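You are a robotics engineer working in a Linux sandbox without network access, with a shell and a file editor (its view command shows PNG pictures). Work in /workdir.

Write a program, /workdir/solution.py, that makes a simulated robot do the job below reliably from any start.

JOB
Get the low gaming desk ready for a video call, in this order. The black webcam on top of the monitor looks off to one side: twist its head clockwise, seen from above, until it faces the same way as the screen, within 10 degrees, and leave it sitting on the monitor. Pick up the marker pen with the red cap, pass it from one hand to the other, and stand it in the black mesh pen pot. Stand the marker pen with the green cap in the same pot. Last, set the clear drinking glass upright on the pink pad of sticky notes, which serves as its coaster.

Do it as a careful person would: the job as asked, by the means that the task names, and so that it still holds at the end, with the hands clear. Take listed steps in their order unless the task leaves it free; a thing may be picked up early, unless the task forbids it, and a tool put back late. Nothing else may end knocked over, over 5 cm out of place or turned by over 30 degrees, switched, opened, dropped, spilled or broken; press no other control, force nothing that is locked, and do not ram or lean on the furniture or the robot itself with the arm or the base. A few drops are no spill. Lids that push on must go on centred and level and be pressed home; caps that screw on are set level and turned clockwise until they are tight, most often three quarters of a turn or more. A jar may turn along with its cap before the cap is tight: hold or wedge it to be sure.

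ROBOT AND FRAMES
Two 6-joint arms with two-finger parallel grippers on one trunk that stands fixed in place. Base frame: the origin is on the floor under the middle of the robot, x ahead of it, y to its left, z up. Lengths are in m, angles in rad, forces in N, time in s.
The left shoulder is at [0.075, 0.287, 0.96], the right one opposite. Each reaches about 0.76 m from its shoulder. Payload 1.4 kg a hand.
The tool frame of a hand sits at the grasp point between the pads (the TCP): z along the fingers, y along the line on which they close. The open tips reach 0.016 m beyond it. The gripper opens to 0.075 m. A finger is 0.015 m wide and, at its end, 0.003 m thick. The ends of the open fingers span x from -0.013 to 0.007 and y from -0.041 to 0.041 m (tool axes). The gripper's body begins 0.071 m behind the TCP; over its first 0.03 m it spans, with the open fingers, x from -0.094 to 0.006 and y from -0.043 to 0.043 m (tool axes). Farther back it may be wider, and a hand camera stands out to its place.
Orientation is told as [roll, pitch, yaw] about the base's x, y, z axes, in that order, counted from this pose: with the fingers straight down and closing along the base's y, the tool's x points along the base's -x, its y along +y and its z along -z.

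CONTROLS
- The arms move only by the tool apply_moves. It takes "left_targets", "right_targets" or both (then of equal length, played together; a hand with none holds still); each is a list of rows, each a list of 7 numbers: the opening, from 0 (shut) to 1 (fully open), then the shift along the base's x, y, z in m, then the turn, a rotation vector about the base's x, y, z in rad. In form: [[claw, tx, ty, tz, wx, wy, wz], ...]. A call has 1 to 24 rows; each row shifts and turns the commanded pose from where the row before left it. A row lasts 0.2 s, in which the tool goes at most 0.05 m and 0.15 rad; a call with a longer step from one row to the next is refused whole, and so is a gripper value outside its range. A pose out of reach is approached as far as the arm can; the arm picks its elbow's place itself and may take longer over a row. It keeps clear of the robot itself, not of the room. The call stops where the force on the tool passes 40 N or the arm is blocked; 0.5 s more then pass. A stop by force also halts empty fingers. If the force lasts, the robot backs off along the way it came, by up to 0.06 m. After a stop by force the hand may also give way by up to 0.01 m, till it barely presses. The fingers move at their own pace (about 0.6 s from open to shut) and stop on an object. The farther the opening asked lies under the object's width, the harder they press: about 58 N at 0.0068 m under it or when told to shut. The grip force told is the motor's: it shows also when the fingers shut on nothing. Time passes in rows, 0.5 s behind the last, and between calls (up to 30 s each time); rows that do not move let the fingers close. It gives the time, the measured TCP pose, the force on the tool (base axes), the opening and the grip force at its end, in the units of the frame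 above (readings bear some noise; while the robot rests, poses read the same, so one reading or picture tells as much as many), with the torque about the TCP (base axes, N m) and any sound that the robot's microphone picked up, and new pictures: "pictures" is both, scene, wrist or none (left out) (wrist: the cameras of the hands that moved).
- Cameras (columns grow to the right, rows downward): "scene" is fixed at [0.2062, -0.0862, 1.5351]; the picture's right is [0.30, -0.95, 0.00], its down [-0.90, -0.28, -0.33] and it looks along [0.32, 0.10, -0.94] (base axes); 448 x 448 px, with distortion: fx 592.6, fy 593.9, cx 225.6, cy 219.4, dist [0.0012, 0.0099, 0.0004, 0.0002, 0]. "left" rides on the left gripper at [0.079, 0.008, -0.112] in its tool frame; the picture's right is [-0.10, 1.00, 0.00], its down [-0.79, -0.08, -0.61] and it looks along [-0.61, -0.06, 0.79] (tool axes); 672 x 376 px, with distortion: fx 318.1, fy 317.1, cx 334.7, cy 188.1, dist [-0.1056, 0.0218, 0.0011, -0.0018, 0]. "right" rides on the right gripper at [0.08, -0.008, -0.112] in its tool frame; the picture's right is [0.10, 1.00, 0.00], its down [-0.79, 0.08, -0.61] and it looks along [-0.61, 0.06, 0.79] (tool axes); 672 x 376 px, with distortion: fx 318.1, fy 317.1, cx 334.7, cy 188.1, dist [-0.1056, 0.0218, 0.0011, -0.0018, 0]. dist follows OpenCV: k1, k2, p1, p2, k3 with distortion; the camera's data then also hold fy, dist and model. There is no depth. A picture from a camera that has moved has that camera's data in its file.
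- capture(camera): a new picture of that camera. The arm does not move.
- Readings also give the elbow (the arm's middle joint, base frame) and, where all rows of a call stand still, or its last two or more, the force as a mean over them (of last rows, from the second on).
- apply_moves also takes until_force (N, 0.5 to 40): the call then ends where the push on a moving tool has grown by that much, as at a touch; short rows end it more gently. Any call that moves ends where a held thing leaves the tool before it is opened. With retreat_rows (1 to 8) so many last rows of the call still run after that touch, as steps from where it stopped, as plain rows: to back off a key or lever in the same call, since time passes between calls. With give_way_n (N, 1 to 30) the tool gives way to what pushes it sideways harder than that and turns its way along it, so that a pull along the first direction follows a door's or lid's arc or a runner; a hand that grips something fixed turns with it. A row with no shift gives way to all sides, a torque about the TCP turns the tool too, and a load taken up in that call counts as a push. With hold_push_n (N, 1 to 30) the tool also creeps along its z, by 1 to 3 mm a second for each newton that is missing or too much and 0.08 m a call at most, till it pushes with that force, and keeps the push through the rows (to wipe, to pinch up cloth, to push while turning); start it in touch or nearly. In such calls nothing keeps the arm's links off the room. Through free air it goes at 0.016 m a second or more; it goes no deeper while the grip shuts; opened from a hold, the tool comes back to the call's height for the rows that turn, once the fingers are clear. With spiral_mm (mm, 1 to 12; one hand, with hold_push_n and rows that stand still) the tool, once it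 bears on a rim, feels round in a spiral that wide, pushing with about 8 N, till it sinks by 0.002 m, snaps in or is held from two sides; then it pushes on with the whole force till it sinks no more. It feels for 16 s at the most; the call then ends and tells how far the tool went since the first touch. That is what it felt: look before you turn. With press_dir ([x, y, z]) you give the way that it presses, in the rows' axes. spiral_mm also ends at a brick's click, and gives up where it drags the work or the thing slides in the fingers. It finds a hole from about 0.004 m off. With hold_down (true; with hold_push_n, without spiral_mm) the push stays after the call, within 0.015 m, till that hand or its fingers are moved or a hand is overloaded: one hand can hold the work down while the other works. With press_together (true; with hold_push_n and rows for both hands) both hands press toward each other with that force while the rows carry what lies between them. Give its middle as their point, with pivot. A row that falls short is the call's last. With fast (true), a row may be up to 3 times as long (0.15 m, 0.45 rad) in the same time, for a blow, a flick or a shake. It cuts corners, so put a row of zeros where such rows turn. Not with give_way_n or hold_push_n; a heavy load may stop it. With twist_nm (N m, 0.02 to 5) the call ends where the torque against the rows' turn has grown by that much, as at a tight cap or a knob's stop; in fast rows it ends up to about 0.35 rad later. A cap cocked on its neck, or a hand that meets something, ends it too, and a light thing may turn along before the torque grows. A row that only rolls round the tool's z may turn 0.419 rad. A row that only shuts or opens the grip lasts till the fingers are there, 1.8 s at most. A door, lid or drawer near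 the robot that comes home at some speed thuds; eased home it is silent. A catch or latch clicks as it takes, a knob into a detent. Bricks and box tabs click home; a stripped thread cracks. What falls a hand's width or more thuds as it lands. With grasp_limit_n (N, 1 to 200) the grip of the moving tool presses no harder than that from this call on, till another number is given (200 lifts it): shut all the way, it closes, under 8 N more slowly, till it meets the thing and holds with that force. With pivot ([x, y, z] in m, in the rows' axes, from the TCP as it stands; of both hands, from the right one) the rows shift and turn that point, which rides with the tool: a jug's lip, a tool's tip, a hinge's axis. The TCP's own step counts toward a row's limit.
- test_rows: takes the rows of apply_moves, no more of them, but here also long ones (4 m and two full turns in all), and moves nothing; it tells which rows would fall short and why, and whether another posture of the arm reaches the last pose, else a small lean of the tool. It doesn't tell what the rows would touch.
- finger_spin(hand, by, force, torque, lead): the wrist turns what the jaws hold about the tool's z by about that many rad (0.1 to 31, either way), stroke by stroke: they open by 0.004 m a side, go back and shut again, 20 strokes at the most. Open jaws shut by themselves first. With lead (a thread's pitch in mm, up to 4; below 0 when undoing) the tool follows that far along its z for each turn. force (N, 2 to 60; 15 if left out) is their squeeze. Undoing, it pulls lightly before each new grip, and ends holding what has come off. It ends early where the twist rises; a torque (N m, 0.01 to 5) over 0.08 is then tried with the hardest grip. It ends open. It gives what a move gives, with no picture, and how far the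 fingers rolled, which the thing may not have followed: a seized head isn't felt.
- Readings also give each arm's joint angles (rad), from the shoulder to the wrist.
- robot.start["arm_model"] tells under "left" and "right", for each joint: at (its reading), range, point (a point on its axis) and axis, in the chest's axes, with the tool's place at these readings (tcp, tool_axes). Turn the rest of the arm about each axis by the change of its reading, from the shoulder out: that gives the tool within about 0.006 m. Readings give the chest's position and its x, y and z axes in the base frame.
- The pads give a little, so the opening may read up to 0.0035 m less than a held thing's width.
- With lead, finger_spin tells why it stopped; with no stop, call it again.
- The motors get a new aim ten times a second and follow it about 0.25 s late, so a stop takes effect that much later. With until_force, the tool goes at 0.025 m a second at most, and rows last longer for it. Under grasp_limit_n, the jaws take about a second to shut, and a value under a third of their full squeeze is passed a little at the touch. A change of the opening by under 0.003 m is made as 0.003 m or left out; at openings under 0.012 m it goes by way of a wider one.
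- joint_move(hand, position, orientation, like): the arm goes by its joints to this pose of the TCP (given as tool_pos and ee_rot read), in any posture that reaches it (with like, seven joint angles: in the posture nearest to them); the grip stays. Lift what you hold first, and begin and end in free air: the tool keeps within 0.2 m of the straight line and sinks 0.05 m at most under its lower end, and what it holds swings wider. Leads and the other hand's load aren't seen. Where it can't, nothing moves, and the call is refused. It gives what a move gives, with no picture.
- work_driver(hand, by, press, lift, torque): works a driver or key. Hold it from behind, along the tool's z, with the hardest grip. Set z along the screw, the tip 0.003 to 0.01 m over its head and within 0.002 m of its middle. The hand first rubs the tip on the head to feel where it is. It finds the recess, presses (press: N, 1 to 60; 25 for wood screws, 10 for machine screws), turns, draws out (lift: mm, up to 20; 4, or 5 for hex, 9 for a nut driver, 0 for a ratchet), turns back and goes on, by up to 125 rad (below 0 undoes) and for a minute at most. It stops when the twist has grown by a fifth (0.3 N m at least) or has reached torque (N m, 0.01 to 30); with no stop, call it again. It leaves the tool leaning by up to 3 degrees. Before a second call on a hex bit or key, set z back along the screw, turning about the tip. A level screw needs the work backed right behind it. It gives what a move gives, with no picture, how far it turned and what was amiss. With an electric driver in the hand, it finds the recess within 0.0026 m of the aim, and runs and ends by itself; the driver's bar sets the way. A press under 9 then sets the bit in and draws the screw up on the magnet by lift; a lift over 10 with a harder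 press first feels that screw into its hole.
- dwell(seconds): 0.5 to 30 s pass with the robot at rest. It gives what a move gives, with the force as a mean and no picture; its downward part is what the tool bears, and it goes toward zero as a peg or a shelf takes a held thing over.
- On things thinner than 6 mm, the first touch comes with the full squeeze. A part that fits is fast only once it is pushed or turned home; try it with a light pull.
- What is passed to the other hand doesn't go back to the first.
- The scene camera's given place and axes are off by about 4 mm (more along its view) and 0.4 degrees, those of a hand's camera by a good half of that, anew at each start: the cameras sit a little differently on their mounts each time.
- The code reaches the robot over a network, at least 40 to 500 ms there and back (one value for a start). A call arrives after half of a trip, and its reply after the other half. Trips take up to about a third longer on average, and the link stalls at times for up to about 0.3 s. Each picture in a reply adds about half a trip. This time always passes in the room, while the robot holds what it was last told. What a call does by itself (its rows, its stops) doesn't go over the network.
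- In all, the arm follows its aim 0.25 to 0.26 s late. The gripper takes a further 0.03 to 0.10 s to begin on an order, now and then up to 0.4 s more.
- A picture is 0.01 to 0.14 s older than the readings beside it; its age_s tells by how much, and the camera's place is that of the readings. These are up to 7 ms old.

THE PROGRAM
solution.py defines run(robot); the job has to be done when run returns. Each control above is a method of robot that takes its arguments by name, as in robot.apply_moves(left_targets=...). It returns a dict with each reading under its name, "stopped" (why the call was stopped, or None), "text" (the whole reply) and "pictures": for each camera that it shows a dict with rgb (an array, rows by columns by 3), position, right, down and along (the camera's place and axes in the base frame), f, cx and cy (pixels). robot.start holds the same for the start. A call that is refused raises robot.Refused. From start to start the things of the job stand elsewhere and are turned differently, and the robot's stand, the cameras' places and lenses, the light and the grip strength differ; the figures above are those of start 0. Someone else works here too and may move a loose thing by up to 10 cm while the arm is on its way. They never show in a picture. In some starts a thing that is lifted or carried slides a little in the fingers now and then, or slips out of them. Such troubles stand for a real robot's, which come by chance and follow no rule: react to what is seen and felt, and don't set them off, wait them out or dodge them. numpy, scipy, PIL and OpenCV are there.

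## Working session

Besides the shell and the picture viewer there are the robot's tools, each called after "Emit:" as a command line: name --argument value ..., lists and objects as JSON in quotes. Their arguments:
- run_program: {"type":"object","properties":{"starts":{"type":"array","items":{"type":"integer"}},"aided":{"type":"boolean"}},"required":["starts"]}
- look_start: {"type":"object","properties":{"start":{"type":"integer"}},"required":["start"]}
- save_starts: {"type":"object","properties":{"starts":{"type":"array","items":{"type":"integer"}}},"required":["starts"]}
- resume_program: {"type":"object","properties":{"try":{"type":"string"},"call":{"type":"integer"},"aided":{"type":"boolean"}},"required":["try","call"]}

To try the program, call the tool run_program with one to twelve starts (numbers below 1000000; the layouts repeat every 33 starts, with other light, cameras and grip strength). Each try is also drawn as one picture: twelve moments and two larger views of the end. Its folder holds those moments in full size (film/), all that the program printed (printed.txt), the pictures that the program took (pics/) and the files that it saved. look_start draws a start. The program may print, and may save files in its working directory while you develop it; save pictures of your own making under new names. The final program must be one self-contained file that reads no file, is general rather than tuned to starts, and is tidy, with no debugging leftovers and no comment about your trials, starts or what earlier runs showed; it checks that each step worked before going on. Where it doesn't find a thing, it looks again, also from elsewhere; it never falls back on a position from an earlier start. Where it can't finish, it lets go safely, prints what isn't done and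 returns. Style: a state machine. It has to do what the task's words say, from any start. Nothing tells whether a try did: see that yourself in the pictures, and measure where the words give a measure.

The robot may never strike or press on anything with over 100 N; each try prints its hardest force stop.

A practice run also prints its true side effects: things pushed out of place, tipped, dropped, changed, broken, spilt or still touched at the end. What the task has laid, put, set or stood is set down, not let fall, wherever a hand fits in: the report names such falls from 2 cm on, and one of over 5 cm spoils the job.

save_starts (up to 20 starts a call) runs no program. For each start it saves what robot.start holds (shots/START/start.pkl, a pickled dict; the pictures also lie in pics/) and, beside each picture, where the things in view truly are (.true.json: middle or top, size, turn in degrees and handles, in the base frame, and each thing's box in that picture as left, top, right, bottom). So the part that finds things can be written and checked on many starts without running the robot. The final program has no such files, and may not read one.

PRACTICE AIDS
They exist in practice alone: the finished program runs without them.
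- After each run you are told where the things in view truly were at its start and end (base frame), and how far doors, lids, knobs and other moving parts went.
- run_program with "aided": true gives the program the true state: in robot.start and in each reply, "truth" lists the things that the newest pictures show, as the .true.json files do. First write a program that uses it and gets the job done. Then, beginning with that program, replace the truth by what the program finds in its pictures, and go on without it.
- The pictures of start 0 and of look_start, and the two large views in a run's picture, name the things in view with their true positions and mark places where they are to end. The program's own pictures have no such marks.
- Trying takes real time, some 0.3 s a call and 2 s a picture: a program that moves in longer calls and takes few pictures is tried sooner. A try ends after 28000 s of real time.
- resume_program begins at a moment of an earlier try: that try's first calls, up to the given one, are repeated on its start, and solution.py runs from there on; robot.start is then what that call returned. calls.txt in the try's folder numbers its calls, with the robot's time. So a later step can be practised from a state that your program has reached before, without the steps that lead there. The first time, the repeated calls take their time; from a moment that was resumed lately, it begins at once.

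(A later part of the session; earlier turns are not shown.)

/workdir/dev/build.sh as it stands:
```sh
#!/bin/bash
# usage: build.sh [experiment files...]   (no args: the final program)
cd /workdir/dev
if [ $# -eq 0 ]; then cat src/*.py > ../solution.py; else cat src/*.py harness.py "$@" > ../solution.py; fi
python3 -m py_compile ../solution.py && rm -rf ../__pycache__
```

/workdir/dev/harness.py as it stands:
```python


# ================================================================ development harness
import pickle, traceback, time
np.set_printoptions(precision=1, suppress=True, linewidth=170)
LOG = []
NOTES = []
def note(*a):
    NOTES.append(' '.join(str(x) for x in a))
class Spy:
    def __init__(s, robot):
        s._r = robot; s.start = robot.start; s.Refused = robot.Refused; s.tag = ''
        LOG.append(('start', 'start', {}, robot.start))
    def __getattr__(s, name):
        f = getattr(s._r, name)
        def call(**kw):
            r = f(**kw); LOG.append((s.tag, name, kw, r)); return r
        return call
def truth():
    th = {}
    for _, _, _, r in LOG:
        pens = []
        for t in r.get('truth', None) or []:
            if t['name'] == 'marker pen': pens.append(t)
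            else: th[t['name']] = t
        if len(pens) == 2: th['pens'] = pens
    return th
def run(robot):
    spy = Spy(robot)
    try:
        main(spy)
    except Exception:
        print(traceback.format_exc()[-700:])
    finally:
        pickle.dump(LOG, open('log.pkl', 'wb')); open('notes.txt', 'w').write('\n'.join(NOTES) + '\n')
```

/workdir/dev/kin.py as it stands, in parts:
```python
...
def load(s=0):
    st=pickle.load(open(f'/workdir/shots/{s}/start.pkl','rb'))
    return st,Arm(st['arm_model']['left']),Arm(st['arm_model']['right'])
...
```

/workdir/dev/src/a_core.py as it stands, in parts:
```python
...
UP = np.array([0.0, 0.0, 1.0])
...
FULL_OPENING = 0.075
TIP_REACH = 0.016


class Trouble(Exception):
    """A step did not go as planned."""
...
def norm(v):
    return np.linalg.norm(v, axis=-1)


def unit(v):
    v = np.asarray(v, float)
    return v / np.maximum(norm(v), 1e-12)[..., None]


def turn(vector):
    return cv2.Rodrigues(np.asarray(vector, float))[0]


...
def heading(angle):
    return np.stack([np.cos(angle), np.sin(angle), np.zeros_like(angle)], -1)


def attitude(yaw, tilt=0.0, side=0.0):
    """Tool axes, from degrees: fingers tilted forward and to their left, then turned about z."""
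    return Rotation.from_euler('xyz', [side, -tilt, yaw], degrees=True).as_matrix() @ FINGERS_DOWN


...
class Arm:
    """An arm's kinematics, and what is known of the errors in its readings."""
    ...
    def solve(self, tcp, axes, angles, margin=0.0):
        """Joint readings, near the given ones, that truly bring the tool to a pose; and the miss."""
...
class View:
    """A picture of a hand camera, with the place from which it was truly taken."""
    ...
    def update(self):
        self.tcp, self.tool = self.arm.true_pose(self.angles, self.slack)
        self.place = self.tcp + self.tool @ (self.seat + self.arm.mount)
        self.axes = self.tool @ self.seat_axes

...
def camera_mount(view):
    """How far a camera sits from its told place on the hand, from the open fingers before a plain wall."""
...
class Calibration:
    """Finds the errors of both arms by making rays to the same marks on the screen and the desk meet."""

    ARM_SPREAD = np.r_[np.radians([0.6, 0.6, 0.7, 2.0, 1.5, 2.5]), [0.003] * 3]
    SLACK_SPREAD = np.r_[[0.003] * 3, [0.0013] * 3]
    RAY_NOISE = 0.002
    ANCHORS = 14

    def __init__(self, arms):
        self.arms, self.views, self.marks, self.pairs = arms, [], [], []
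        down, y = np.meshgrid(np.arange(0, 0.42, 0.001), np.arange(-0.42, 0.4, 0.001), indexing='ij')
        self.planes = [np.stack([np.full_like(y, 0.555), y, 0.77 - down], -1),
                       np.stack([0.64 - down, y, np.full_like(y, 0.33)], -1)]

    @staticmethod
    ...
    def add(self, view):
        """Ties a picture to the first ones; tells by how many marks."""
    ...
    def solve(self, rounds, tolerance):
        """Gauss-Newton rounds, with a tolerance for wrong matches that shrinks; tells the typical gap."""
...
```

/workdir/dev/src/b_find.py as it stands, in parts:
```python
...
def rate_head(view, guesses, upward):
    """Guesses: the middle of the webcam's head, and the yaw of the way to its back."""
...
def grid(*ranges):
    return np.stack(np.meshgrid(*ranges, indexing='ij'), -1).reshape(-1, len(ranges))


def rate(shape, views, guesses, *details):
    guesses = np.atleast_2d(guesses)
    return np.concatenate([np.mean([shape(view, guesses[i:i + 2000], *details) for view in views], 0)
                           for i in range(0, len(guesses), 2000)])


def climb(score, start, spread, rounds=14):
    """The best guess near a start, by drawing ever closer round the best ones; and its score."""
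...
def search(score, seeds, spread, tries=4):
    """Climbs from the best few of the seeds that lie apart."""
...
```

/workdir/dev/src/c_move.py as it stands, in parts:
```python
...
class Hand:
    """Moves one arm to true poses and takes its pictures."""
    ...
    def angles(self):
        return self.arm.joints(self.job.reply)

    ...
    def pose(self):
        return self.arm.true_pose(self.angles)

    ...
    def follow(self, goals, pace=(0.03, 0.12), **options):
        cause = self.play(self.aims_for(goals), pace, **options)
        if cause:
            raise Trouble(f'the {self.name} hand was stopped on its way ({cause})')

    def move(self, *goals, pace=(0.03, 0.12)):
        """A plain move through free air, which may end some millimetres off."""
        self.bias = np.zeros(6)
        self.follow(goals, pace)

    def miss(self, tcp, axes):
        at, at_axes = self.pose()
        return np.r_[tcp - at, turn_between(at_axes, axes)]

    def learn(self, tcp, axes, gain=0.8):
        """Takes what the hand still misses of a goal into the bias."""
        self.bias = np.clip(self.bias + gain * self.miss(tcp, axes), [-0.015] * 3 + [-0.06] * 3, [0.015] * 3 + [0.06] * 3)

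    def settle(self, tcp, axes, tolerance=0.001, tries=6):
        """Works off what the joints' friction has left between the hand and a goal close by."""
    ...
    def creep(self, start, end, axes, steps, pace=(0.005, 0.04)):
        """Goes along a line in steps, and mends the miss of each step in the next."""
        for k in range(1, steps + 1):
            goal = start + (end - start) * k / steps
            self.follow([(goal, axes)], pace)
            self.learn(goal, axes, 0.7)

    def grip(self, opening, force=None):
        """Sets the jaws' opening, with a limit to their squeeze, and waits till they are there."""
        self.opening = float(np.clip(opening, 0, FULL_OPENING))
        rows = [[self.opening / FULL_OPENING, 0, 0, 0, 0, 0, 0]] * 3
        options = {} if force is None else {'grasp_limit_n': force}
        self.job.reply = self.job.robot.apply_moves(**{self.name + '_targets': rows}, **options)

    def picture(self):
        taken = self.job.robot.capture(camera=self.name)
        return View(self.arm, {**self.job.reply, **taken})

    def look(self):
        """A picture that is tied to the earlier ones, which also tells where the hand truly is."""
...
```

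View /workdir/dev/a.png

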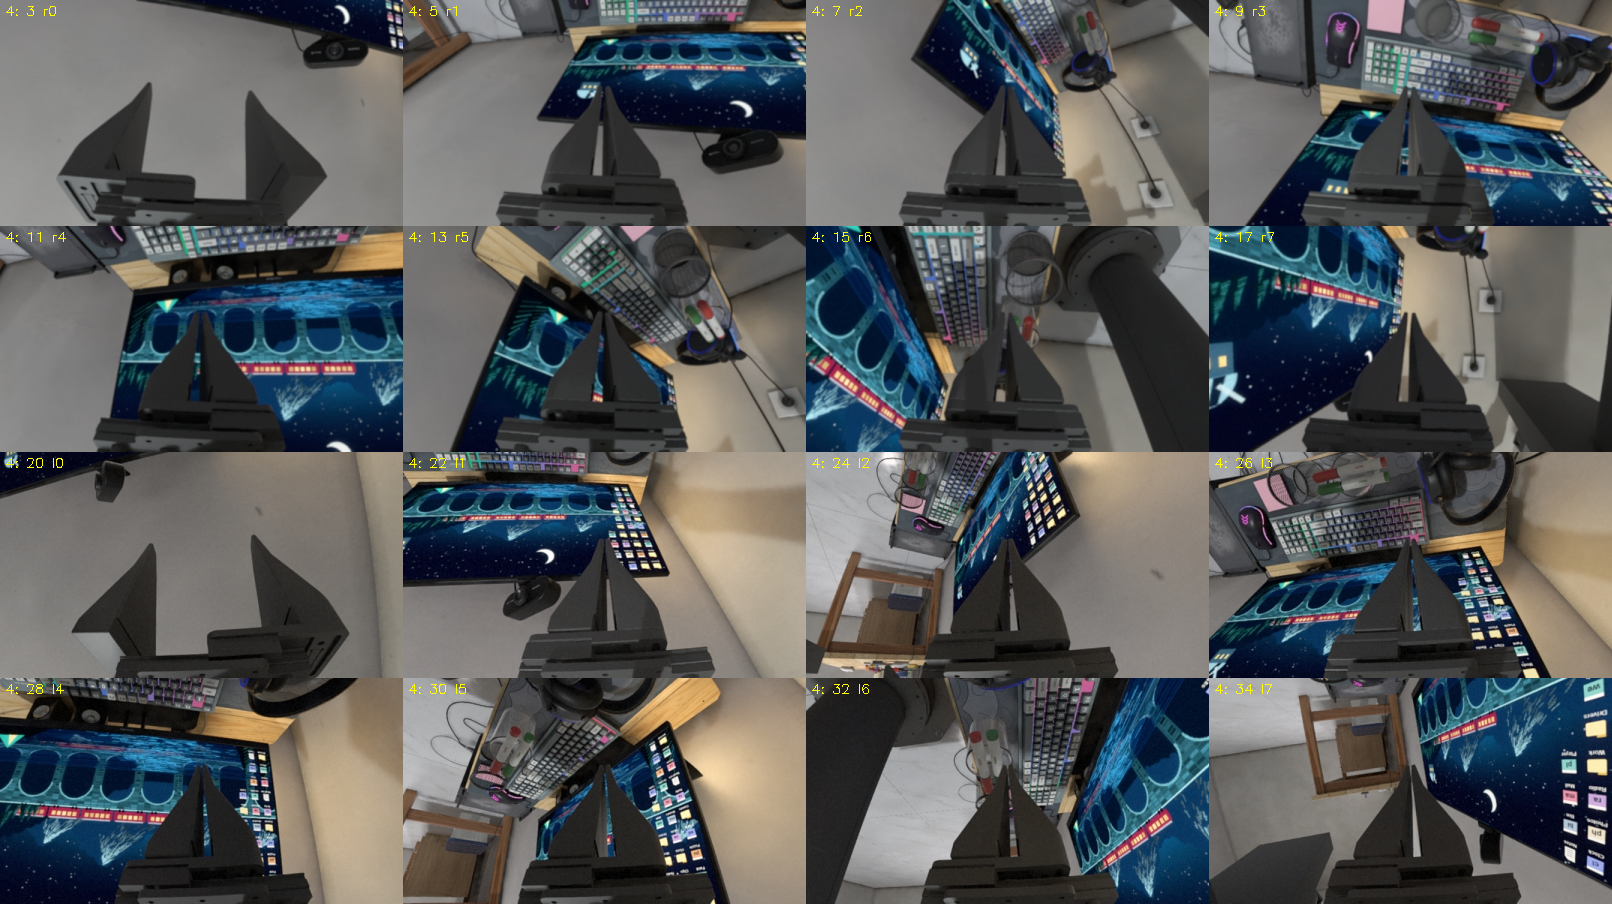

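View /workdir/runs/006_start4/film.png

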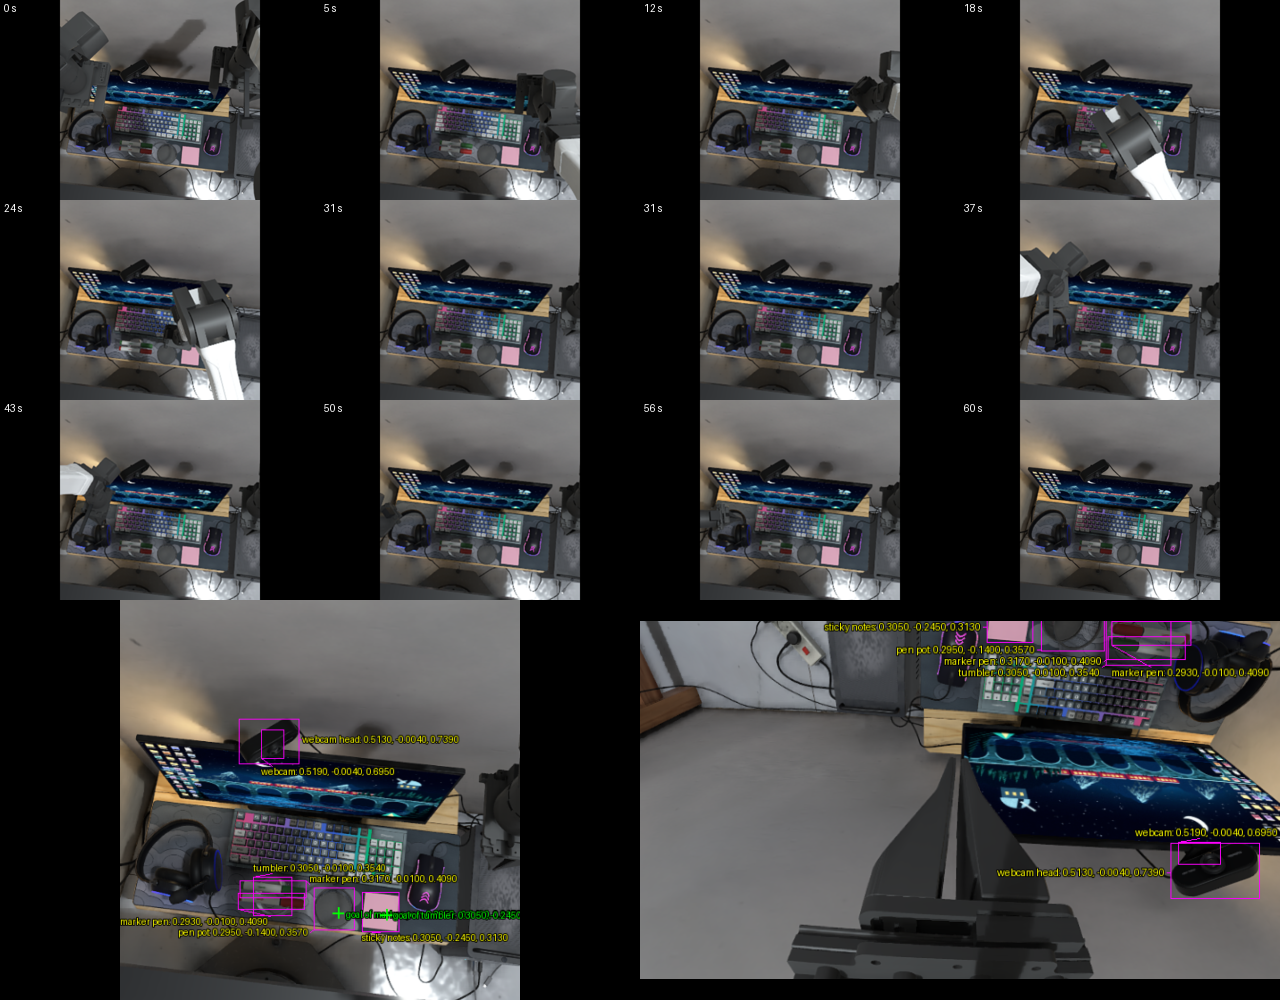

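Emit:
run_program --starts '[2,5,22,13]' --aided true

```text
start 2: the program ran to its end; ended at 56 s after 35 calls; force stops 0; side effects: none; picture: runs/007_start2/film.png
truly, at the start (base frame, m): webcam head middle [0.613, 0.096, 0.739], turned to 40.0 degrees (shut -60.0, open 60.0); marker pen middle [0.393, 0.09, 0.409], turned -90.0 degrees; pen pot middle [0.395, -0.037, 0.357], turned 178.0 degrees; marker pen middle [0.417, 0.09, 0.409], turned -90.0 degrees; tumbler middle [0.405, 0.09, 0.354], turned -90.0 degrees; sticky notes middle [0.405, -0.145, 0.313], turned -90.0 degrees; webcam middle [0.619, 0.096, 0.695], turned -90.0 degrees
truly, at the end (base frame, m): webcam head middle [0.613, 0.096, 0.739], turned to 40.0 degrees (shut -60.0, open 60.0); marker pen middle [0.393, 0.09, 0.409], turned -90.0 degrees; pen pot middle [0.395, -0.037, 0.357], turned 178.0 degrees; marker pen middle [0.417, 0.09, 0.409], turned -90.0 degrees; tumbler middle [0.405, 0.09, 0.354], turned -90.0 degrees; sticky notes middle [0.405, -0.145, 0.313], turned -90.0 degrees; webcam middle [0.619, 0.096, 0.695], turned -90.0 degrees
truly, parts that move: webcam head turns from -60 (shut) to 60 (open) degrees: 40 at the start, 40 to 40 on the way, 40 at the end; monitor screen turns from -4 (shut) to 15 (open) degrees: -0 at the start, -0 to -0 on the way, -0 at the end; decimal key slides from 0 (shut) to 4 (open) mm: -0 at the start, -0 to -0 on the way, -0 at the end; keypad zero key slides from 0 (shut) to 4 (open) mm: -0 at the start, -0 to -0 on the way, -0 at the end; keypad enter key slides from 0 (shut) to 4 (open) mm: -0 at the start, -0 to -0 on the way, -0 at the end; forward arrow key slides from 0 (shut) to 4 (open) mm: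 -0 at the start, -0 to -0 on the way, -0 at the end; keypad three key slides from 0 (shut) to 4 (open) mm: -0 at the start, -0 to -0 on the way, -0 at the end; keypad two key slides from 0 (shut) to 4 (open) mm: -0 at the start, -0 to -0 on the way, -0 at the end
['stopped', 'text', 'taken', 'truth', 'pictures']

start 5: the program ran to its end; ended at 54 s after 35 calls; force stops 0; side effects: none; picture: runs/007_start5/film.png
truly, at the start (base frame, m): webcam head middle [0.563, 0.096, 0.739], turned to 40.0 degrees (shut -60.0, open 60.0); marker pen middle [0.343, 0.09, 0.409], turned -90.0 degrees; pen pot middle [0.341, -0.035, 0.357], turned 95.0 degrees; marker pen middle [0.367, 0.09, 0.409], turned -90.0 degrees; tumbler middle [0.355, 0.09, 0.354], turned -90.0 degrees; sticky notes middle [0.355, -0.145, 0.313], turned -90.0 degrees; webcam middle [0.569, 0.096, 0.695], turned -90.0 degrees; extension lead plug middle [0.309, 0.536, 0.76], turned -6.0 degrees
truly, at the end (base frame, m): webcam head middle [0.563, 0.096, 0.739], turned to 40.0 degrees (shut -60.0, open 60.0); marker pen middle [0.343, 0.09, 0.409], turned -90.0 degrees; pen pot middle [0.341, -0.035, 0.357], turned 95.0 degrees; marker pen middle [0.367, 0.09, 0.409], turned -90.0 degrees; tumbler middle [0.355, 0.09, 0.354], turned -90.0 degrees; sticky notes middle [0.355, -0.145, 0.313], turned -90.0 degrees; webcam middle [0.569, 0.096, 0.695], turned -90.0 degrees
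truly, parts that move: webcam head turns from -60 (shut) to 60 (open) degrees: 40 at the start, 40 to 40 on the way, 40 at the end; monitor screen turns from -4 (shut) to 15 (open) degrees: -0 at the start, -0 to -0 on the way, -0 at the end; decimal key slides from 0 (shut) to 4 (open) mm: -0 at the start, -0 to -0 on the way, -0 at the end; keypad enter key slides from 0 (shut) to 4 (open) mm: -0 at the start, -0 to -0 on the way, -0 at the end; keypad zero key slides from 0 (shut) to 4 (open) mm: -0 at the start, -0 to -0 on the way, -0 at the end; keypad three key slides from 0 (shut) to 4 (open) mm: -0 at the start, -0 to -0 on the way, -0 at the end; forward arrow key slides from 0 (shut) to 4 (open) mm: -0 at the start, -0 to -0 on the way, -0 at the end; keypad two key slides from 0 (shut) to 4 (open) mm: -0 at the start, -0 to -0 on the way, -0 at the end
['stopped', 'text', 'taken', 'truth', 'pictures']

start 22: the program ran to its end; ended at 56 s after 35 calls; force stops 0; side effects: none; picture: runs/007_start22/film.png
truly, at the start (base frame, m): webcam head middle [0.563, 0.046, 0.739], turned to 40.0 degrees (shut -60.0, open 60.0); marker pen middle [0.343, 0.04, 0.409], turned -90.0 degrees; pen pot middle [0.352, -0.1, 0.357], turned -90.0 degrees; marker pen middle [0.367, 0.04, 0.409], turned -90.0 degrees; tumbler middle [0.355, 0.04, 0.354], turned -90.0 degrees; sticky notes middle [0.355, -0.195, 0.313], turned -90.0 degrees; webcam middle [0.569, 0.046, 0.695], turned -90.0 degrees; extension lead plug middle [0.309, 0.486, 0.76], turned -6.0 degrees
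truly, at the end (base frame, m): webcam head middle [0.563, 0.046, 0.739], turned to 40.0 degrees (shut -60.0, open 60.0); marker pen middle [0.343, 0.04, 0.409], turned -90.0 degrees; pen pot middle [0.352, -0.1, 0.357], turned -90.0 degrees; marker pen middle [0.367, 0.04, 0.409], turned -90.0 degrees; tumbler middle [0.355, 0.04, 0.354], turned -90.0 degrees; sticky notes middle [0.355, -0.195, 0.313], turned -90.0 degrees; webcam middle [0.569, 0.046, 0.695], turned -90.0 degrees
truly, parts that move: webcam head turns from -60 (shut) to 60 (open) degrees: 40 at the start, 40 to 40 on the way, 40 at the end; monitor screen turns from -4 (shut) to 15 (open) degrees: -0 at the start, -0 to -0 on the way, -0 at the end; keypad zero key slides from 0 (shut) to 4 (open) mm: -0 at the start, -0 to -0 on the way, -0 at the end; forward arrow key slides from 0 (shut) to 4 (open) mm: -0 at the start, -0 to -0 on the way, -0 at the end; decimal key slides from 0 (shut) to 4 (open) mm: -0 at the start, -0 to -0 on the way, -0 at the end; down arrow key slides from 0 (shut) to 4 (open) mm: -0 at the start, -0 to -0 on the way, -0 at the end; back arrow key slides from 0 (shut) to 4 (open) mm: -0 at the start, -0 to -0 on the way, -0 at the end; keypad one key slides from 0 (shut) to 4 (open) mm: -0 at the start, -0 to -0 on the way, -0 at the end
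['stopped', 'text', 'taken', 'truth', 'pictures']

start 13: the program ran to its end; ended at 67 s after 35 calls; force stops 0; side effects: none; picture: runs/007_start13/film.png
truly, at the start (base frame, m): webcam head middle [0.513, -0.004, 0.739], turned to 40.0 degrees (shut -60.0, open 60.0); marker pen middle [0.293, -0.01, 0.409], turned -90.0 degrees; pen pot middle [0.302, -0.15, 0.357], turned -90.0 degrees; marker pen middle [0.317, -0.01, 0.409], turned -90.0 degrees; tumbler middle [0.305, -0.01, 0.354], turned -90.0 degrees; sticky notes middle [0.305, -0.245, 0.313], turned -90.0 degrees; webcam middle [0.519, -0.004, 0.695], turned -90.0 degrees; extension lead plug middle [0.259, 0.436, 0.76], turned -6.0 degrees
truly, at the end (base frame, m): webcam head middle [0.513, -0.004, 0.739], turned to 40.0 degrees (shut -60.0, open 60.0); marker pen middle [0.293, -0.01, 0.409], turned -90.0 degrees; pen pot middle [0.302, -0.15, 0.357], turned -90.0 degrees; marker pen middle [0.317, -0.01, 0.409], turned -90.0 degrees; tumbler middle [0.305, -0.01, 0.354], turned -90.0 degrees; sticky notes middle [0.305, -0.245, 0.313], turned -90.0 degrees; extension lead plug middle [0.259, 0.436, 0.76], turned -6.0 degrees; webcam middle [0.519, -0.004, 0.695], turned -90.0 degrees; lamp plug middle [0.209, 0.44, 0.5], turned -6.0 degrees
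truly, parts that move: webcam head turns from -60 (shut) to 60 (open) degrees: 40 at the start, 40 to 40 on the way, 40 at the end; monitor screen turns from -4 (shut) to 15 (open) degrees: -0 at the start, -0 to -0 on the way, -0 at the end; back arrow key slides from 0 (shut) to 4 (open) mm: -0 at the start, -0 to -0 on the way, -0 at the end; down arrow key slides from 0 (shut) to 4 (open) mm: -0 at the start, -0 to -0 on the way, -0 at the end; up arrow key slides from 0 (shut) to 4 (open) mm: -0 at the start, -0 to -0 on the way, -0 at the end; forward arrow key slides from 0 (shut) to 4 (open) mm: -0 at the start, -0 to -0 on the way, -0 at the end; second control key slides from 0 (shut) to 4 (open) mm: -0 at the start, -0 to -0 on the way, -0 at the end; second shift key slides from 0 (shut) to 4 (open) mm: -0 at the start, -0 to -0 on the way, -0 at the end
['stopped', 'text', 'taken', 'truth', 'pictures']
```

```bash
cd /workdir/dev; cat > t4.py <<'E'
exec(open('off.py').read().split("if __name__")[0])
def loadrun(d,skip=()):
    log=pickle.load(open(d+'/log.pkl','rb')); st=log[0][3]
    arms={h:Arm(h,st) for h in('left','right')}; V={}; last=st; th={}
    for tag,name,kw,r in log:
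        for t in r.get('truth') or []: th.setdefault(t['name'],t)
        if name=='capture':
            c=kw['camera']; V[tag]=View(arms[c],{**last,**r})
            if tag[1]=='0':
                m=camera_mount(V[tag]); 
                if m is None: print('no mount',tag)
                else: arms[c].mount=m
                V[tag].update()
        elif 'left_width' in r: last=r
    return V,arms,th
def evaluate(V,th):
    G=np.array(th['tumbler']['centre']);P=np.array(th['pen pot']['centre'])+[0,0,0.049];W=np.array(th['webcam head']['centre']);N=np.array(th['sticky notes']['centre'])+[0,0,.005]
    low=[v for t,v in V.items() if t[1] in'356']; high=[v for t,v in V.items() if t[1] in'01']
    f,s=search(lambda q:rate(rate_head,high,q,unit([0.05,0,1])),grid(*[W[i]+np.arange(-.016,.017,.004) for i in range(3)],[0.7]),[.003]*3+[.1],2)
    o=['head',(f[:3]-W)*1000,np.degrees(f[3]).round(1),round(s,2)]
    f,s=search(lambda q:rate(rate_pot,low,q),grid(*[P[i]+np.arange(-.018,.019,.003) for i in range(3)]),[.002]*3,2); o+=['pot',(f-P)*1000,round(s,2)]
    f,s=climb(lambda q:rate(rate_pad,low,q),np.r_[N,0],[.008]*3+[.1],20); o+=['pad',(f[:3]-N)*1000,round(s,2)]
    c=G+[-.012,0,.055]; f,s=climb(lambda q:rate(rate_pen,low,q,red),np.r_[c,-np.pi/2,0],[.005]*3+[.05,.03],20); o+=['pen',(f[:3]-c)*1000,np.degrees(f[3:]),round(s,2)]
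    print('   ',*o)
if __name__=='__main__':
  for d in ['/workdir/runs/006_start4']+sorted(glob.glob('/workdir/runs/007_*')):
    V,arms,th=loadrun(d); t=time.time()
    Calibration.ANCHORS=20
    cal=Calibration(list(arms.values())); n=[cal.add(v) for v in V.values()]; gap=cal.solve(20,0.1)
    for v in V.values(): v.update()
    print(d[-7:],len(cal.pairs),n,round(gap*318,2),round(time.time()-t,1))
    for a in arms.values(): print('   ',np.degrees(a.offsets),a.shift*1000,a.mount*1000)
    print('   slack',(np.std([v.slack for v in cal.views],0)*[57,57,57,1e3,1e3,1e3]).round(2).tolist())
    evaluate(V,th)
E
python3 t4.py
```

```text
_start4 61 [0, 17, 38, 65, 107, 116, 161, 211, 0, 143, 156, 310, 329, 411, 450, 288] 0.13 6.7
    [ 1.3  0.   0.9 -3.3 -0.9  0.1] [-1.  -0.  -2.3] [-1.9 -1.   1.8]
    [-0.9  0.4  0.4  1.1  2.2  3.1] [-1.   1.  -1.4] [-0.6  0.4 -0.1]
   slack [0.05, 0.1, 0.08, 0.63, 0.45, 0.31]
    head [ -2.5 -12.4  -2.6] 37.8 0.46 pot [-10.8  -7.4   1. ] 0.46 pad [-14.5  -6.9   4.6] 0.38 pen [-5.9 -6.9 -0.2] [-91.6  -0.9] 0.69
start13 78 [0, 36, 91, 135, 220, 231, 194, 201, 72, 404, 252, 403, 357, 362, 557, 314] 0.13 7.2
    [ 1.   0.2  0.6  0.5 -0.9 -5.4] [-0.1 -1.4 -1.7] [-0.7  0.2  0.3]
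    [-0.8  0.3  0.5  3.6 -0.  -2. ] [-1.1  1.  -1.4] [ 2.4 -4.6 -2. ]
   slack [0.06, 0.1, 0.08, 0.59, 0.44, 0.36]
    head [-12.   -5.5 -12.4] 40.8 0.32 pot [-22.3  -3.1   2.9] 0.46 pad [-25.3  -2.6   5.8] 0.41 pen [ 6.3 -1.3  1.9] [-91.4   0.7] 0.42
_start2 92 [0, 55, 114, 126, 224, 66, 369, 278, 91, 679, 557, 465, 631, 525, 650, 501] 0.13 6.3
    [-1.   0.4  0.2  1.3 -1.   0.6] [ 0.   0.1 -1.2] [ 0.5  0.7 -2.7]
    [ 1.1 -0.2  1.1 -1.5  0.4 -1.4] [-2.2  0.4 -2.7] [ 1.6  2.4 -0.3]
   slack [0.08, 0.08, 0.1, 0.67, 0.51, 0.31]
    head [-7.9  4.6 -3.9] 40.4 0.34 pot [-10.7   3.3   1.2] 0.47 pad [-11.4   4.3   2.2] 0.76 pen [-10.9   3.2   0.8] [-89.3  -0.6] 0.81
start22 87 [0, 19, 66, 124, 181, 140, 363, 267, 43, 468, 303, 380, 705, 453, 738, 502] 0.12 5.8
    [ 0.2 -0.   0.9  0.4  3.1  1.4] [-1.8 -0.9 -1.8] [-2.4  2.6  0.6]
    [ 0.6  0.3  0.3 -0.4 -0.3  1.9] [-0.5  0.3 -2.9] [-1.5 -0.6  2.3]
   slack [0.11, 0.1, 0.09, 0.73, 0.72, 0.29]
    head [-6.1  7.  -2.5] 39.9 0.34 pot [-10.4   4.6  -0.7] 0.42 pad [-10.3   4.8   2. ] 0.56 pen [-9.5  4.9 -1. ] [-89.6  -0.5] 0.72
_start5 84 [0, 51, 44, 111, 188, 101, 314, 262, 77, 454, 447, 345, 488, 543, 643, 523] 0.12 5.8
    [-1.5  0.3  0.4  1.7 -0.8 -3.6] [-1.6 -0.5  0.3] [-0.3  0.   3.2]
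    [ 1.8  0.1  0.5 -2.7 -0.  -3.9] [-1.3  1.5 -4.5] [0.3 3.5 2.1]
   slack [0.1, 0.09, 0.11, 0.83, 0.59, 0.34]
    head [-6.3 10.7 -3.3] 40.2 0.32 pot [-9.6  4.8  2.4] 0.44 pad [-7.8  5.4  3.8] 0.67 pen [-10.4   5.1   0.6] [-88.9  -1. ] 0.84
```

```bash
cd /workdir/dev; python3 - <<'E'
s=open('src/a_core.py').read()
s=s.replace("ANCHORS = 14","ANCHORS = 16")
s+='''
    def screen(self):
        """A point of the screen and the yaw of the way to its back, from where the rays meet."""
        points = []
        for i, j, rays_i, rays_j in self.pairs:
            a, b = rays_i @ self.views[i].axes.T, rays_j @ self.views[j].axes.T
            normal = np.cross(a, b)
            reach = np.sum(np.cross(self.views[j].place - self.views[i].place, b) * normal, 1) / norm(normal) ** 2
            points.append((self.views[i].place + reach[:, None] * a)[norm(normal) > 0.25])
        points = np.vstack(points)
        points = points[points[:, 2] > DESK_GUESS + 0.12]
        if len(points) < 100:
            raise Trouble('the screen was not found')
        middle, fit = np.median(points, 0), np.zeros(3)
        terms, depths = np.c_[np.ones(len(points)), (points - middle)[:, 1:]], points[:, 0] - middle[0]
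        for limit in (0.05, 0.02, 0.01, 0.005, 0.003):
            near = np.abs(terms @ fit - depths) < limit
            fit = np.linalg.lstsq(terms[near], depths[near], rcond=None)[0]
        return middle + [fit[0], 0, 0], -np.arctan(fit[1])
'''
s=s.replace("TIP_REACH = 0.016\n","TIP_REACH = 0.016\nDESK_GUESS = 0.31       # about how high a low desk is; the pictures tell it exactly\n")
open('src/a_core.py','w').write(s)
E
cat > t5.py <<'E'
exec(open('t4.py').read().split("if __name__")[0])
out={}
for d in ['/workdir/runs/006_start4']+sorted(glob.glob('/workdir/runs/007_*')):
    V,arms,th=loadrun(d)
    cal=Calibration(list(arms.values())); n=[cal.add(v) for v in V.values()]; gap=cal.solve(20,0.1)
    for v in V.values(): v.update()
    p,yaw=cal.screen(); print(d,p*1000,np.degrees(yaw).round(2),th['webcam head']['centre'])
    out[d.split('start')[-1]]=(V,th,p,yaw)
pickle.dump(out,open('v007.pkl','wb'))
E
python3 t5.py
cat > t6.py <<'E'
exec(open('off.py').read().split("if __name__")[0])
st=pickle.load(open('/workdir/shots/0/start.pkl','rb')); a=Arm('left',st)
for W in([.613,.096,.739],[.563,.096,.739],[.563,.046,.739],[.513,-.004,.739]):
  for off in(0,0.02,0.034):
    row=[]
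    for tilt in(30,40,50):
        es=[]
        for yaw in(40,20,5,0):
            R=attitude(yaw-90,tilt); p=np.array(W)+off*heading(np.radians(yaw+90))+[0,0,.006]
            es.append(a.solve(p,R,a.rest,0.01)[1]*1000)
        row.append(np.array(es))
    print(W,off,*row)
E
python3 t6.py
```

```text
[0.613, 0.096, 0.739] 0 [ 0.   0.8 13.7 18. ] [ 0.   0.   3.6 11.6] [0.  0.  0.  5.2]
[0.613, 0.096, 0.739] 0.02 [ 0.   0.  10.2 15.7] [ 0.   0.   1.5 10.3] [0.  0.  0.  4.8]
[0.613, 0.096, 0.739] 0.034 [ 0.   0.   7.2 14.2] [0.  0.  0.3 9.8] [0.  0.  0.  4.9]
[0.563, 0.096, 0.739] 0 [0. 0. 0. 0.] [0. 0. 0. 0.] [0. 0. 0. 0.]
[0.563, 0.096, 0.739] 0.02 [0. 0. 0. 0.] [0. 0. 0. 0.] [0. 0. 0. 0.]
[0.563, 0.096, 0.739] 0.034 [0. 0. 0. 0.] [0. 0. 0. 0.] [0. 0. 0. 0.]
[0.563, 0.046, 0.739] 0 [0. 0. 0. 0.] [0. 0. 0. 0.] [0. 0. 0. 0.]
[0.563, 0.046, 0.739] 0.02 [0. 0. 0. 0.] [0. 0. 0. 0.] [0. 0. 0. 0.]
[0.563, 0.046, 0.739] 0.034 [0. 0. 0. 0.] [0. 0. 0. 0.] [0. 0. 0. 0.]
[0.513, -0.004, 0.739] 0 [0. 0. 0. 0.] [0. 0. 0. 0.] [0. 0. 0. 0.]
[0.513, -0.004, 0.739] 0.02 [0. 0. 0. 0.] [0. 0. 0. 0.] [0. 0. 0. 0.]
[0.513, -0.004, 0.739] 0.034 [0. 0. 0. 0.] [0. 0. 0. 0.] [0. 0. 0. 0.]Traceback (most recent call last):
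  File "/workdir/dev/t5.py", line 1, in <module>
    exec(open('t4.py').read().split("if __name__")[0])
    ~~~~^^^^^^^^^^^^^^^^^^^^^^^^^^^^^^^^^^^^^^^^^^^^^^
  File "<string>", line 1
    exec(open('off.py').read().split("
                                     ^
SyntaxError: unterminated string literal (detected at line 1)
```

```bash
cd /workdir/dev; sed -i 's/^if __name__==.__main__.:/if __name__=="__main__":/' off.py; python3 - <<'E'
s=open('/workdir/dev/t4.py').read()
body=s.split('\n',1)[1].split("if __name__")[0]
o=open('/workdir/dev/off.py').read().split("if __name__")[0]
open('/workdir/dev/lib.py','w').write(o+body)
E
sed -i "1s/.*/exec(open('lib.py').read())/" t5.py; python3 t5.py
cat > src/d_job.py <<'E'


# ---------------------------------------------------------------- the job

# Left hand's TCP and attitude for the survey; the right hand's are their mirror image about SURVEY_MIDDLE.
SURVEY = [((0.37, 0.08, 0.80), (10, 8, 10)), ((0.40, 0.22, 0.80), (-55, 20, 0)), ((0.35, 0.10, 0.66), (-5, -15, 0)),
          ((0.33, 0.06, 0.57), (15, 30, 0)), ((0.34, 0.22, 0.58), (-45, 20, 0)), ((0.33, 0.15, 0.55), (-90, 15, 0)),
          ((0.37, 0.12, 0.60), (-75, 60, 0))]
WALL_LOOKS = [((0.41, 0.17, 0.87), (-10, 45, 0)), ((0.42, 0.14, 0.93), (-15, 55, 0)), ((0.42, 0.22, 0.93), (5, 55, 0))]
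SURVEY_MIDDLE = -0.035
WEBCAM_LEAN = 0.05      # the webcam sits on the monitor leaning back by this much


class Job:
    """The states of the job: each does one step, checks it and tells the state to go on with."""

    def __init__(self, robot):
        self.robot, self.reply = robot, robot.start
        self.left, self.right = Hand('left', self), Hand('right', self)
        self.calibration = Calibration([self.left.arm, self.right.arm])
        self.views = []

    # ------------------------------------------------------------ survey

    def mirrored(self, hand, tcp, angles):
        if hand is self.left:
            return np.array(tcp), attitude(*angles)
        return np.array([tcp[0], 2 * SURVEY_MIDDLE - tcp[1], tcp[2]]), attitude(-angles[0], angles[1], -angles[2])

    def park(self, hand):
        tcp = hand.pose()[0]
        low = [self.mirrored(hand, (0.35, 0.22, 0.66), (-30, 20, 0))] if tcp[2] < 0.7 else []
        hand.move(*low, self.mirrored(hand, (0.35, 0.25, 0.86), (-10, 10, 0)))

    def survey(self):
        self.left.move((np.array([0.34, 0.26, 0.95]), attitude(0)))
        for hand in (self.right, self.left):
            hand.opening = FULL_OPENING
            for place in WALL_LOOKS:
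                hand.move(self.mirrored(hand, *place))
                mount = camera_mount(hand.picture())
                if mount is not None:
                    hand.arm.mount = mount
                    break
            hand.opening = 0.003
            for place in SURVEY:
                hand.move(self.mirrored(hand, *place))
                self.views.append(hand.picture())
                self.calibration.add(self.views[-1])
            self.park(hand)
        if self.calibration.solve(20, 0.1) > 0.002:
            raise Trouble('the pictures of the survey do not agree')
        self.screen, self.screen_yaw = self.calibration.screen()
        return 'find_webcam'

    # ------------------------------------------------------------ webcam

    def head_axis(self):
        return unit(UP + WEBCAM_LEAN * heading(self.screen_yaw))

    def fit_head(self, views, seeds):
        head, score = search(lambda guesses: rate(rate_head, views, guesses, self.head_axis()), seeds, [0.003] * 3 + [0.1])
        head[3] = (head[3] - self.screen_yaw + np.pi / 2) % np.pi - np.pi / 2 + self.screen_yaw
        note('head', head[:3] * 1000, np.degrees(head[3] - self.screen_yaw).round(1), round(score, 2), [round(rate_head(v, head[None], self.head_axis())[0], 2) for v in views])
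        return head, score

    def find_webcam(self):
        left, face = self.left, self.screen[0]
        left.opening, views = FULL_OPENING, []
        for y, yaw in ((0.16, -25), (0.03, 0)):
            left.move((np.array([max(face - 0.12, 0.41), y, 0.85]), attitude(yaw, 25)))
            views.append(left.look())
        seeds = grid([face + 0.005], np.arange(-0.15, 0.22, 0.004), np.arange(0.70, 0.78, 0.004), np.radians([-45, -15, 15, 45]))
        self.head, score = self.fit_head(views, seeds)
        if score < 0.3:
            raise Trouble('the webcam was not found')
        return 'twist_webcam'

    def head_grip(self, yaw, side=0.0):
        """The hand's pose on the webcam's head when that has this yaw."""
        lean = turn(np.cross(UP, self.head_axis()))
        return self.head[:3] + 0.004 * UP - 0.002 * heading(yaw), lean @ attitude(np.degrees(yaw) - 90, 40, side)

    def twist_webcam(self):
        left, views = self.left, []
        tcp, axes = self.head_grip(self.head[3])
        left.move((tcp - 0.06 * axes[:, 2] + 0.04 * UP, axes))
        views.append(left.look())
        left.opening = 0.055
        left.move((tcp - 0.05 * axes[:, 2], axes), pace=(0.01, 0.1))
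        views.append(left.look())
        self.head, score = self.fit_head(self.calibration.views[-4:], self.head[None])
        tcp, axes = self.head_grip(self.head[3])
        left.learn(tcp - 0.05 * axes[:, 2], axes)
        left.creep(tcp - 0.05 * axes[:, 2], tcp, axes, 3)
        left.settle(tcp, axes)
        self.mark('at')
        left.grip(0, 12)
        self.mark('grip')
        yaws = np.linspace(self.head[3], self.screen_yaw, 7)[1:]
        for yaw in yaws:
            goal = self.head_grip(yaw)
            left.follow([goal], (0.004, 0.04))
            left.learn(*goal, 0.6)
            self.mark('turn', goal)
        left.grip(0.055)
        self.mark('open')
        tcp, axes = left.pose()
        left.follow([(tcp - 0.06 * axes[:, 2], axes)], (0.01, 0.05))
        self.mark('out')
        return 'check_webcam'

    def mark(self, *a):
        pass
E
cat > dbg.py <<'E'
def short(t):
    return f"{(np.array(t['centre'])*1000).round().astype(int).tolist()} " + (f"now {t['now']}" if 'now' in t else f"yaw {t['yaw']} tilt {t['tilt']}")
def make_mark(names, hands, camera):
    def mark(self, tag, goal=None):
        self.robot.tag = tag
        r = self.robot.capture(camera=camera or hands[0])
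        o = [tag]
        for n in hands:
            h = getattr(self, n)
            o += [n[0], (h.pose()[0] * 1000).round(1), 'w', round(h.width * 1000, 1), 'g', self.reply[n + '_gripper_force'], 'F', self.reply[n + '_wrist_force']]
        if goal is not None: o += ['miss', getattr(self, hands[0]).miss(*goal) * [1e3, 1e3, 1e3, 57, 57, 57]]
        o += [short(t) for t in r.get('truth') or [] if t['name'] in names]
        if self.reply.get('sound') or 'sound' in self.reply['text']: o += [[l for l in self.reply['text'].split('\n') if 'sound' in l]]
        note(*o); self.robot.tag = ''
    return mark
E
cat > x2.py <<'E'
def main(robot):
    Job.mark = make_mark(('webcam head', 'webcam'), ['left'], None)
    j = Job(robot); j.survey(); note('screen', j.screen * 1000, np.degrees(j.screen_yaw)); j.find_webcam(); j.twist_webcam()
E
./build.sh dbg.py x2.py
```

```text
/workdir/runs/006_start4 [490.  -51.8 533.5] -0.97 [0.513, -0.004, 0.739]
/workdir/runs/007_start13 [477.8 -50.1 523.1] -0.64 [0.513, -0.004, 0.739]
/workdir/runs/007_start2 [586.3  11.1 527.5] 1.2 [0.613, 0.096, 0.739]
/workdir/runs/007_start22 [536.8  34.1 515.1] 1.18 [0.563, 0.046, 0.739]
/workdir/runs/007_start5 [537.8  31.4 522.7] 1.84 [0.563, 0.096, 0.739]
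```

Emit:
run_program --starts '[22,2]' --aided true

```text
start 22: the program ran to its end; ended at 106 s after 71 calls; force stops 0; side effects: webcam head is still touched; picture: runs/008_start22/film.png
truly, at the start (base frame, m): webcam head middle [0.563, 0.046, 0.739], turned to 40.0 degrees (shut -60.0, open 60.0); marker pen middle [0.343, 0.04, 0.409], turned -90.0 degrees; pen pot middle [0.352, -0.1, 0.357], turned -90.0 degrees; marker pen middle [0.367, 0.04, 0.409], turned -90.0 degrees; tumbler middle [0.355, 0.04, 0.354], turned -90.0 degrees; sticky notes middle [0.355, -0.195, 0.313], turned -90.0 degrees; webcam middle [0.569, 0.046, 0.695], turned -90.0 degrees; extension lead plug middle [0.309, 0.486, 0.76], turned -6.0 degrees
truly, at the end (base frame, m): webcam head middle [0.567, 0.051, 0.742], turned to 19.0 degrees (shut -60.0, open 60.0); marker pen middle [0.343, 0.04, 0.409], turned -90.0 degrees; pen pot middle [0.352, -0.1, 0.357], turned -90.0 degrees; marker pen middle [0.367, 0.04, 0.409], turned -90.0 degrees; tumbler middle [0.355, 0.04, 0.354], turned -90.0 degrees; sticky notes middle [0.355, -0.195, 0.313], turned -90.0 degrees; webcam middle [0.57, 0.051, 0.697], turned -89.0 degrees; monitor screen middle [0.561, -0.011, 0.523], turned to -0.4 degrees (shut -4.0, open 15.0); monitor middle [0.594, 0.0, 0.418], turned -90.0 degrees; function two key middle [0.529, 0.086, 0.337], slid to -0.0 (shut 0.0, open 0.004); function three key middle [0.528, 0.067, 0.337], slid to -0.0 (shut 0.0, open 0.004); function one key middle [0.529, 0.104, 0.337], slid to -0.0 (shut 0.0, open 0.004); function four key middle [0.528, 0.049, 0.337], slid to -0.0 (shut 0.0, open 0.004); three key middle [0.507, 0.086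, 0.336], slid to -0.0 (shut 0.0, open 0.004); four key middle [0.507, 0.068, 0.336], slid to -0.0 (shut 0.0, open 0.004); two key middle [0.507, 0.105, 0.336], slid to -0.0 (shut 0.0, open 0.004)
truly, parts that move: webcam head turns from -60 (shut) to 60 (open) degrees: 40 at the start, 19 to 40 on the way, 19 at the end; monitor screen turns from -4 (shut) to 15 (open) degrees: -0 at the start, -0.4 to -0 on the way, -0.4 at the end; keypad zero key slides from 0 (shut) to 4 (open) mm: -0 at the start, -0 to -0 on the way, -0 at the end; forward arrow key slides from 0 (shut) to 4 (open) mm: -0 at the start, -0 to -0 on the way, -0 at the end; decimal key slides from 0 (shut) to 4 (open) mm: -0 at the start, -0 to -0 on the way, -0 at the end; down arrow key slides from 0 (shut) to 4 (open) mm: -0 at the start, -0 to -0 on the way, -0 at the end; back arrow key slides from 0 (shut) to 4 (open) mm: -0 at the start, -0 to -0 on the way, -0 at the end; keypad one key slides from 0 (shut) to 4 (open) mm: -0 at the start, -0 to -0 on the way, -0 at the end

start 2: the program ran to its end; ended at 106 s after 71 calls; force stops 0; side effects: webcam head is still touched; picture: runs/008_start2/film.png
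truly, at the start (base frame, m): webcam head middle [0.613, 0.096, 0.739], turned to 40.0 degrees (shut -60.0, open 60.0); marker pen middle [0.393, 0.09, 0.409], turned -90.0 degrees; pen pot middle [0.395, -0.037, 0.357], turned 178.0 degrees; marker pen middle [0.417, 0.09, 0.409], turned -90.0 degrees; tumbler middle [0.405, 0.09, 0.354], turned -90.0 degrees; sticky notes middle [0.405, -0.145, 0.313], turned -90.0 degrees; webcam middle [0.619, 0.096, 0.695], turned -90.0 degrees
truly, at the end (base frame, m): webcam head middle [0.604, 0.111, 0.74], turned to -0.5 degrees (shut -60.0, open 60.0); marker pen middle [0.393, 0.09, 0.409], turned -90.0 degrees; pen pot middle [0.395, -0.037, 0.357], turned 178.0 degrees; marker pen middle [0.417, 0.09, 0.409], turned -90.0 degrees; tumbler middle [0.405, 0.09, 0.354], turned -90.0 degrees; sticky notes middle [0.405, -0.145, 0.313], turned -90.0 degrees; webcam middle [0.619, 0.112, 0.698], turned -90.0 degrees; monitor screen middle [0.611, 0.039, 0.523], turned to -0.5 degrees (shut -4.0, open 15.0); monitor middle [0.644, 0.05, 0.418], turned -90.0 degrees; function two key middle [0.579, 0.136, 0.337], slid to -0.0 (shut 0.0, open 0.004); function three key middle [0.578, 0.117, 0.337], slid to -0.0 (shut 0.0, open 0.004); function one key middle [0.579, 0.154, 0.337], slid to -0.0 (shut 0.0, open 0.004); function four key middle [0.578, 0.099, 0.337], slid to -0.0 (shut 0.0, open 0.004); three key middle [0.557, 0.136, 0.336], slid to -0.0 (shut 0.0, open 0.004); four key middle [0.557, 0.118, 0.336], slid to -0.0 (shut 0.0, open 0.004); two key middle [0.557, 0.155, 0.336], slid to -0.0 (shut 0.0, open 0.004)
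truly, parts that move: webcam head turns from -60 (shut) to 60 (open) degrees: 40 at the start, -0.8 to 40 on the way, -0.5 at the end; monitor screen turns from -4 (shut) to 15 (open) degrees: -0 at the start, -0.5 to -0 on the way, -0.5 at the end; decimal key slides from 0 (shut) to 4 (open) mm: -0 at the start, -0 to -0 on the way, -0 at the end; keypad zero key slides from 0 (shut) to 4 (open) mm: -0 at the start, -0 to -0 on the way, -0 at the end; keypad enter key slides from 0 (shut) to 4 (open) mm: -0 at the start, -0 to -0 on the way, -0 at the end; forward arrow key slides from 0 (shut) to 4 (open) mm: -0 at the start, -0 to -0 on the way, -0 at the end; keypad three key slides from 0 (shut) to 4 (open) mm: -0 at the start, -0 to -0 on the way, -0 at the end; keypad two key slides from 0 (shut) to 4 (open) mm: -0 at the start, -0 to -0 on the way, -0 at the end
```

```bash
cd /workdir; cat runs/008_*/notes.txt
```

```text
screen [586.1   6.8 507.1] 1.101313027482332
head [607.1 100.8 736.3] 38.7 0.61 [np.float32(0.68), np.float32(0.54)]
head [609.2 101.1 735.7] 39.9 0.51 [np.float32(0.63), np.float32(0.54), np.float32(0.34), np.float32(0.54)]
at l [606.6  99.6 737.1] w 54.5 g 0.1 F [3.3, -0.8, -1.0] [613, 96, 739] now 40.0 [619, 96, 695] yaw -90.0 tilt 3
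grip l [605.9 100.3 736.1] w 27.0 g 11.5 F [-2.5, 0.3, 0.2] [611, 94, 739] now 40.0 [619, 95, 695] yaw -90.0 tilt 2
turn l [607.7  99.3 744.1] w 26.7 g 11.4 F [-2.8, -0.2, 0.0] miss [-0.1  0.7 -4.4 -0.3  0.2 -0.5] [612, 91, 748] now 36.3 [620, 90, 704] yaw -92.0 tilt 1
turn l [609.7 100.  742.2] w 26.7 g 11.5 F [-6.7, 0.6, 0.2] miss [-2.2  0.1 -2.5 -0.2  0.6 -0. ] [614, 91, 746] now 36.2 [622, 90, 702] yaw -99.0 tilt 1
turn l [611.6 100.3 741.9] w 26.7 g 11.7 F [-2.6, 0.2, -0.1] miss [-4.3  0.1 -2.2 -0.1  1.1  0. ] [615, 91, 746] now 34.9 [623, 89, 701] yaw -105.0 tilt 1
turn l [611.  100.3 738.8] w 27.0 g 11.8 F [-7.4, 0.3, 1.1] miss [-3.8  0.3  0.9  0.2  0.9  0.4] [614, 92, 743] now 24.7 [622, 90, 699] yaw -101.0 tilt 1
turn l [607.5 100.  739.4] w 26.7 g 11.3 F [-4.5, 1.9, 0.6] miss [-0.3  0.9  0.4  0.   1.6 -0.1] [608, 94, 744] now 6.8 [617, 94, 700] yaw -90.0 tilt 1
turn l [596.5 104.1 737.8] w 26.7 g 11.3 F [-1.7, 0.2, 0.5] miss [10.7 -3.1  2.   0.   2.  -0.7] [597, 97, 743] now 0.6 [606, 97, 698] yaw -90.0 tilt 1
open l [596.2 103.5 739.6] w 54.8 g 0.2 F [0.2, -0.9, -0.9] [609, 96, 739] now -0.8 [618, 97, 695] yaw -90.0 tilt 1
out l [585.7 141.5 775.4] w 54.8 g 0.3 F [-6.2, 0.4, -1.1] [604, 111, 740] now -0.5 [619, 112, 698] yaw -90.0 tilt 9
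screen [537.7  14.1 513.6] 1.1674833538674492
head [558.4  53.2 735.4] 38.4 0.65 [np.float32(0.62), np.float32(0.67)]
head [561.4  53.1 734.3] 40.0 0.58 [np.float32(0.51), np.float32(0.67), np.float32(0.5), np.float32(0.65)]
at l [559.3  51.9 736.8] w 55.0 g 0.1 F [2.3, -0.5, -1.7] [563, 46, 739] now 40.0 [569, 46, 695] yaw -90.0 tilt 3
grip l [559.8  52.  737.2] w 26.9 g 10.8 F [0.9, -0.1, 0.0] [561, 45, 739] now 39.0 [569, 45, 695] yaw -89.0 tilt 2
turn l [560.5  51.4 743.7] w 26.9 g 10.7 F [-8.3, 2.1, 1.3] miss [-0.7  0.6 -5.4 -0.2  0.4  0. ] [562, 42, 747] now 35.1 [570, 42, 702] yaw -92.0 tilt 1
turn l [561.7  49.9 743.3] w 26.9 g 10.3 F [-6.1, 2.4, 1.0] miss [-2.   2.3 -4.9 -0.   0.8  0.4] [564, 42, 746] now 35.1 [572, 40, 702] yaw -99.0 tilt 1
turn l [563.5  52.  742.1] w 26.9 g 10.4 F [-5.9, 2.3, 0.3] miss [-3.9  0.4 -3.7  0.1  1.2  0.2] [565, 44, 744] now 35.1 [573, 41, 700] yaw -105.0 tilt 1
turn l [563.9  52.4 740.9] w 26.9 g 10.6 F [-6.6, 0.6, 0.4] miss [-4.4  0.2 -2.6 -0.2  0.9 -0.1] [566, 44, 744] now 32.2 [574, 41, 699] yaw -108.0 tilt 1
turn l [563.3  53.4 740.6] w 26.9 g 10.2 F [-12.9, 2.5, 2.2] miss [-3.8 -0.5 -2.3  0.1  1.   0.2] [566, 44, 744] now 25.7 [574, 41, 699] yaw -109.0 tilt 1
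turn l [562.7  52.6 739.9] w 26.9 g 10.9 F [-11.3, 3.1, 2.6] miss [-3.2  0.5 -1.6  0.1  0.5 -0.1] [566, 44, 744] now 19.4 [574, 41, 699] yaw -109.0 tilt 1
open l [558.7  52.5 738.2] w 55.0 g 0.2 F [1.4, 0.2, 1.1] [573, 43, 742] now 19.3 [575, 42, 697] yaw -104.0 tilt 9
out l [549.3  92.3 766.9] w 55.0 g 0.7 F [-7.0, 0.7, -0.4] [567, 51, 742] now 19.0 [570, 51, 697] yaw -89.0 tilt 7
```

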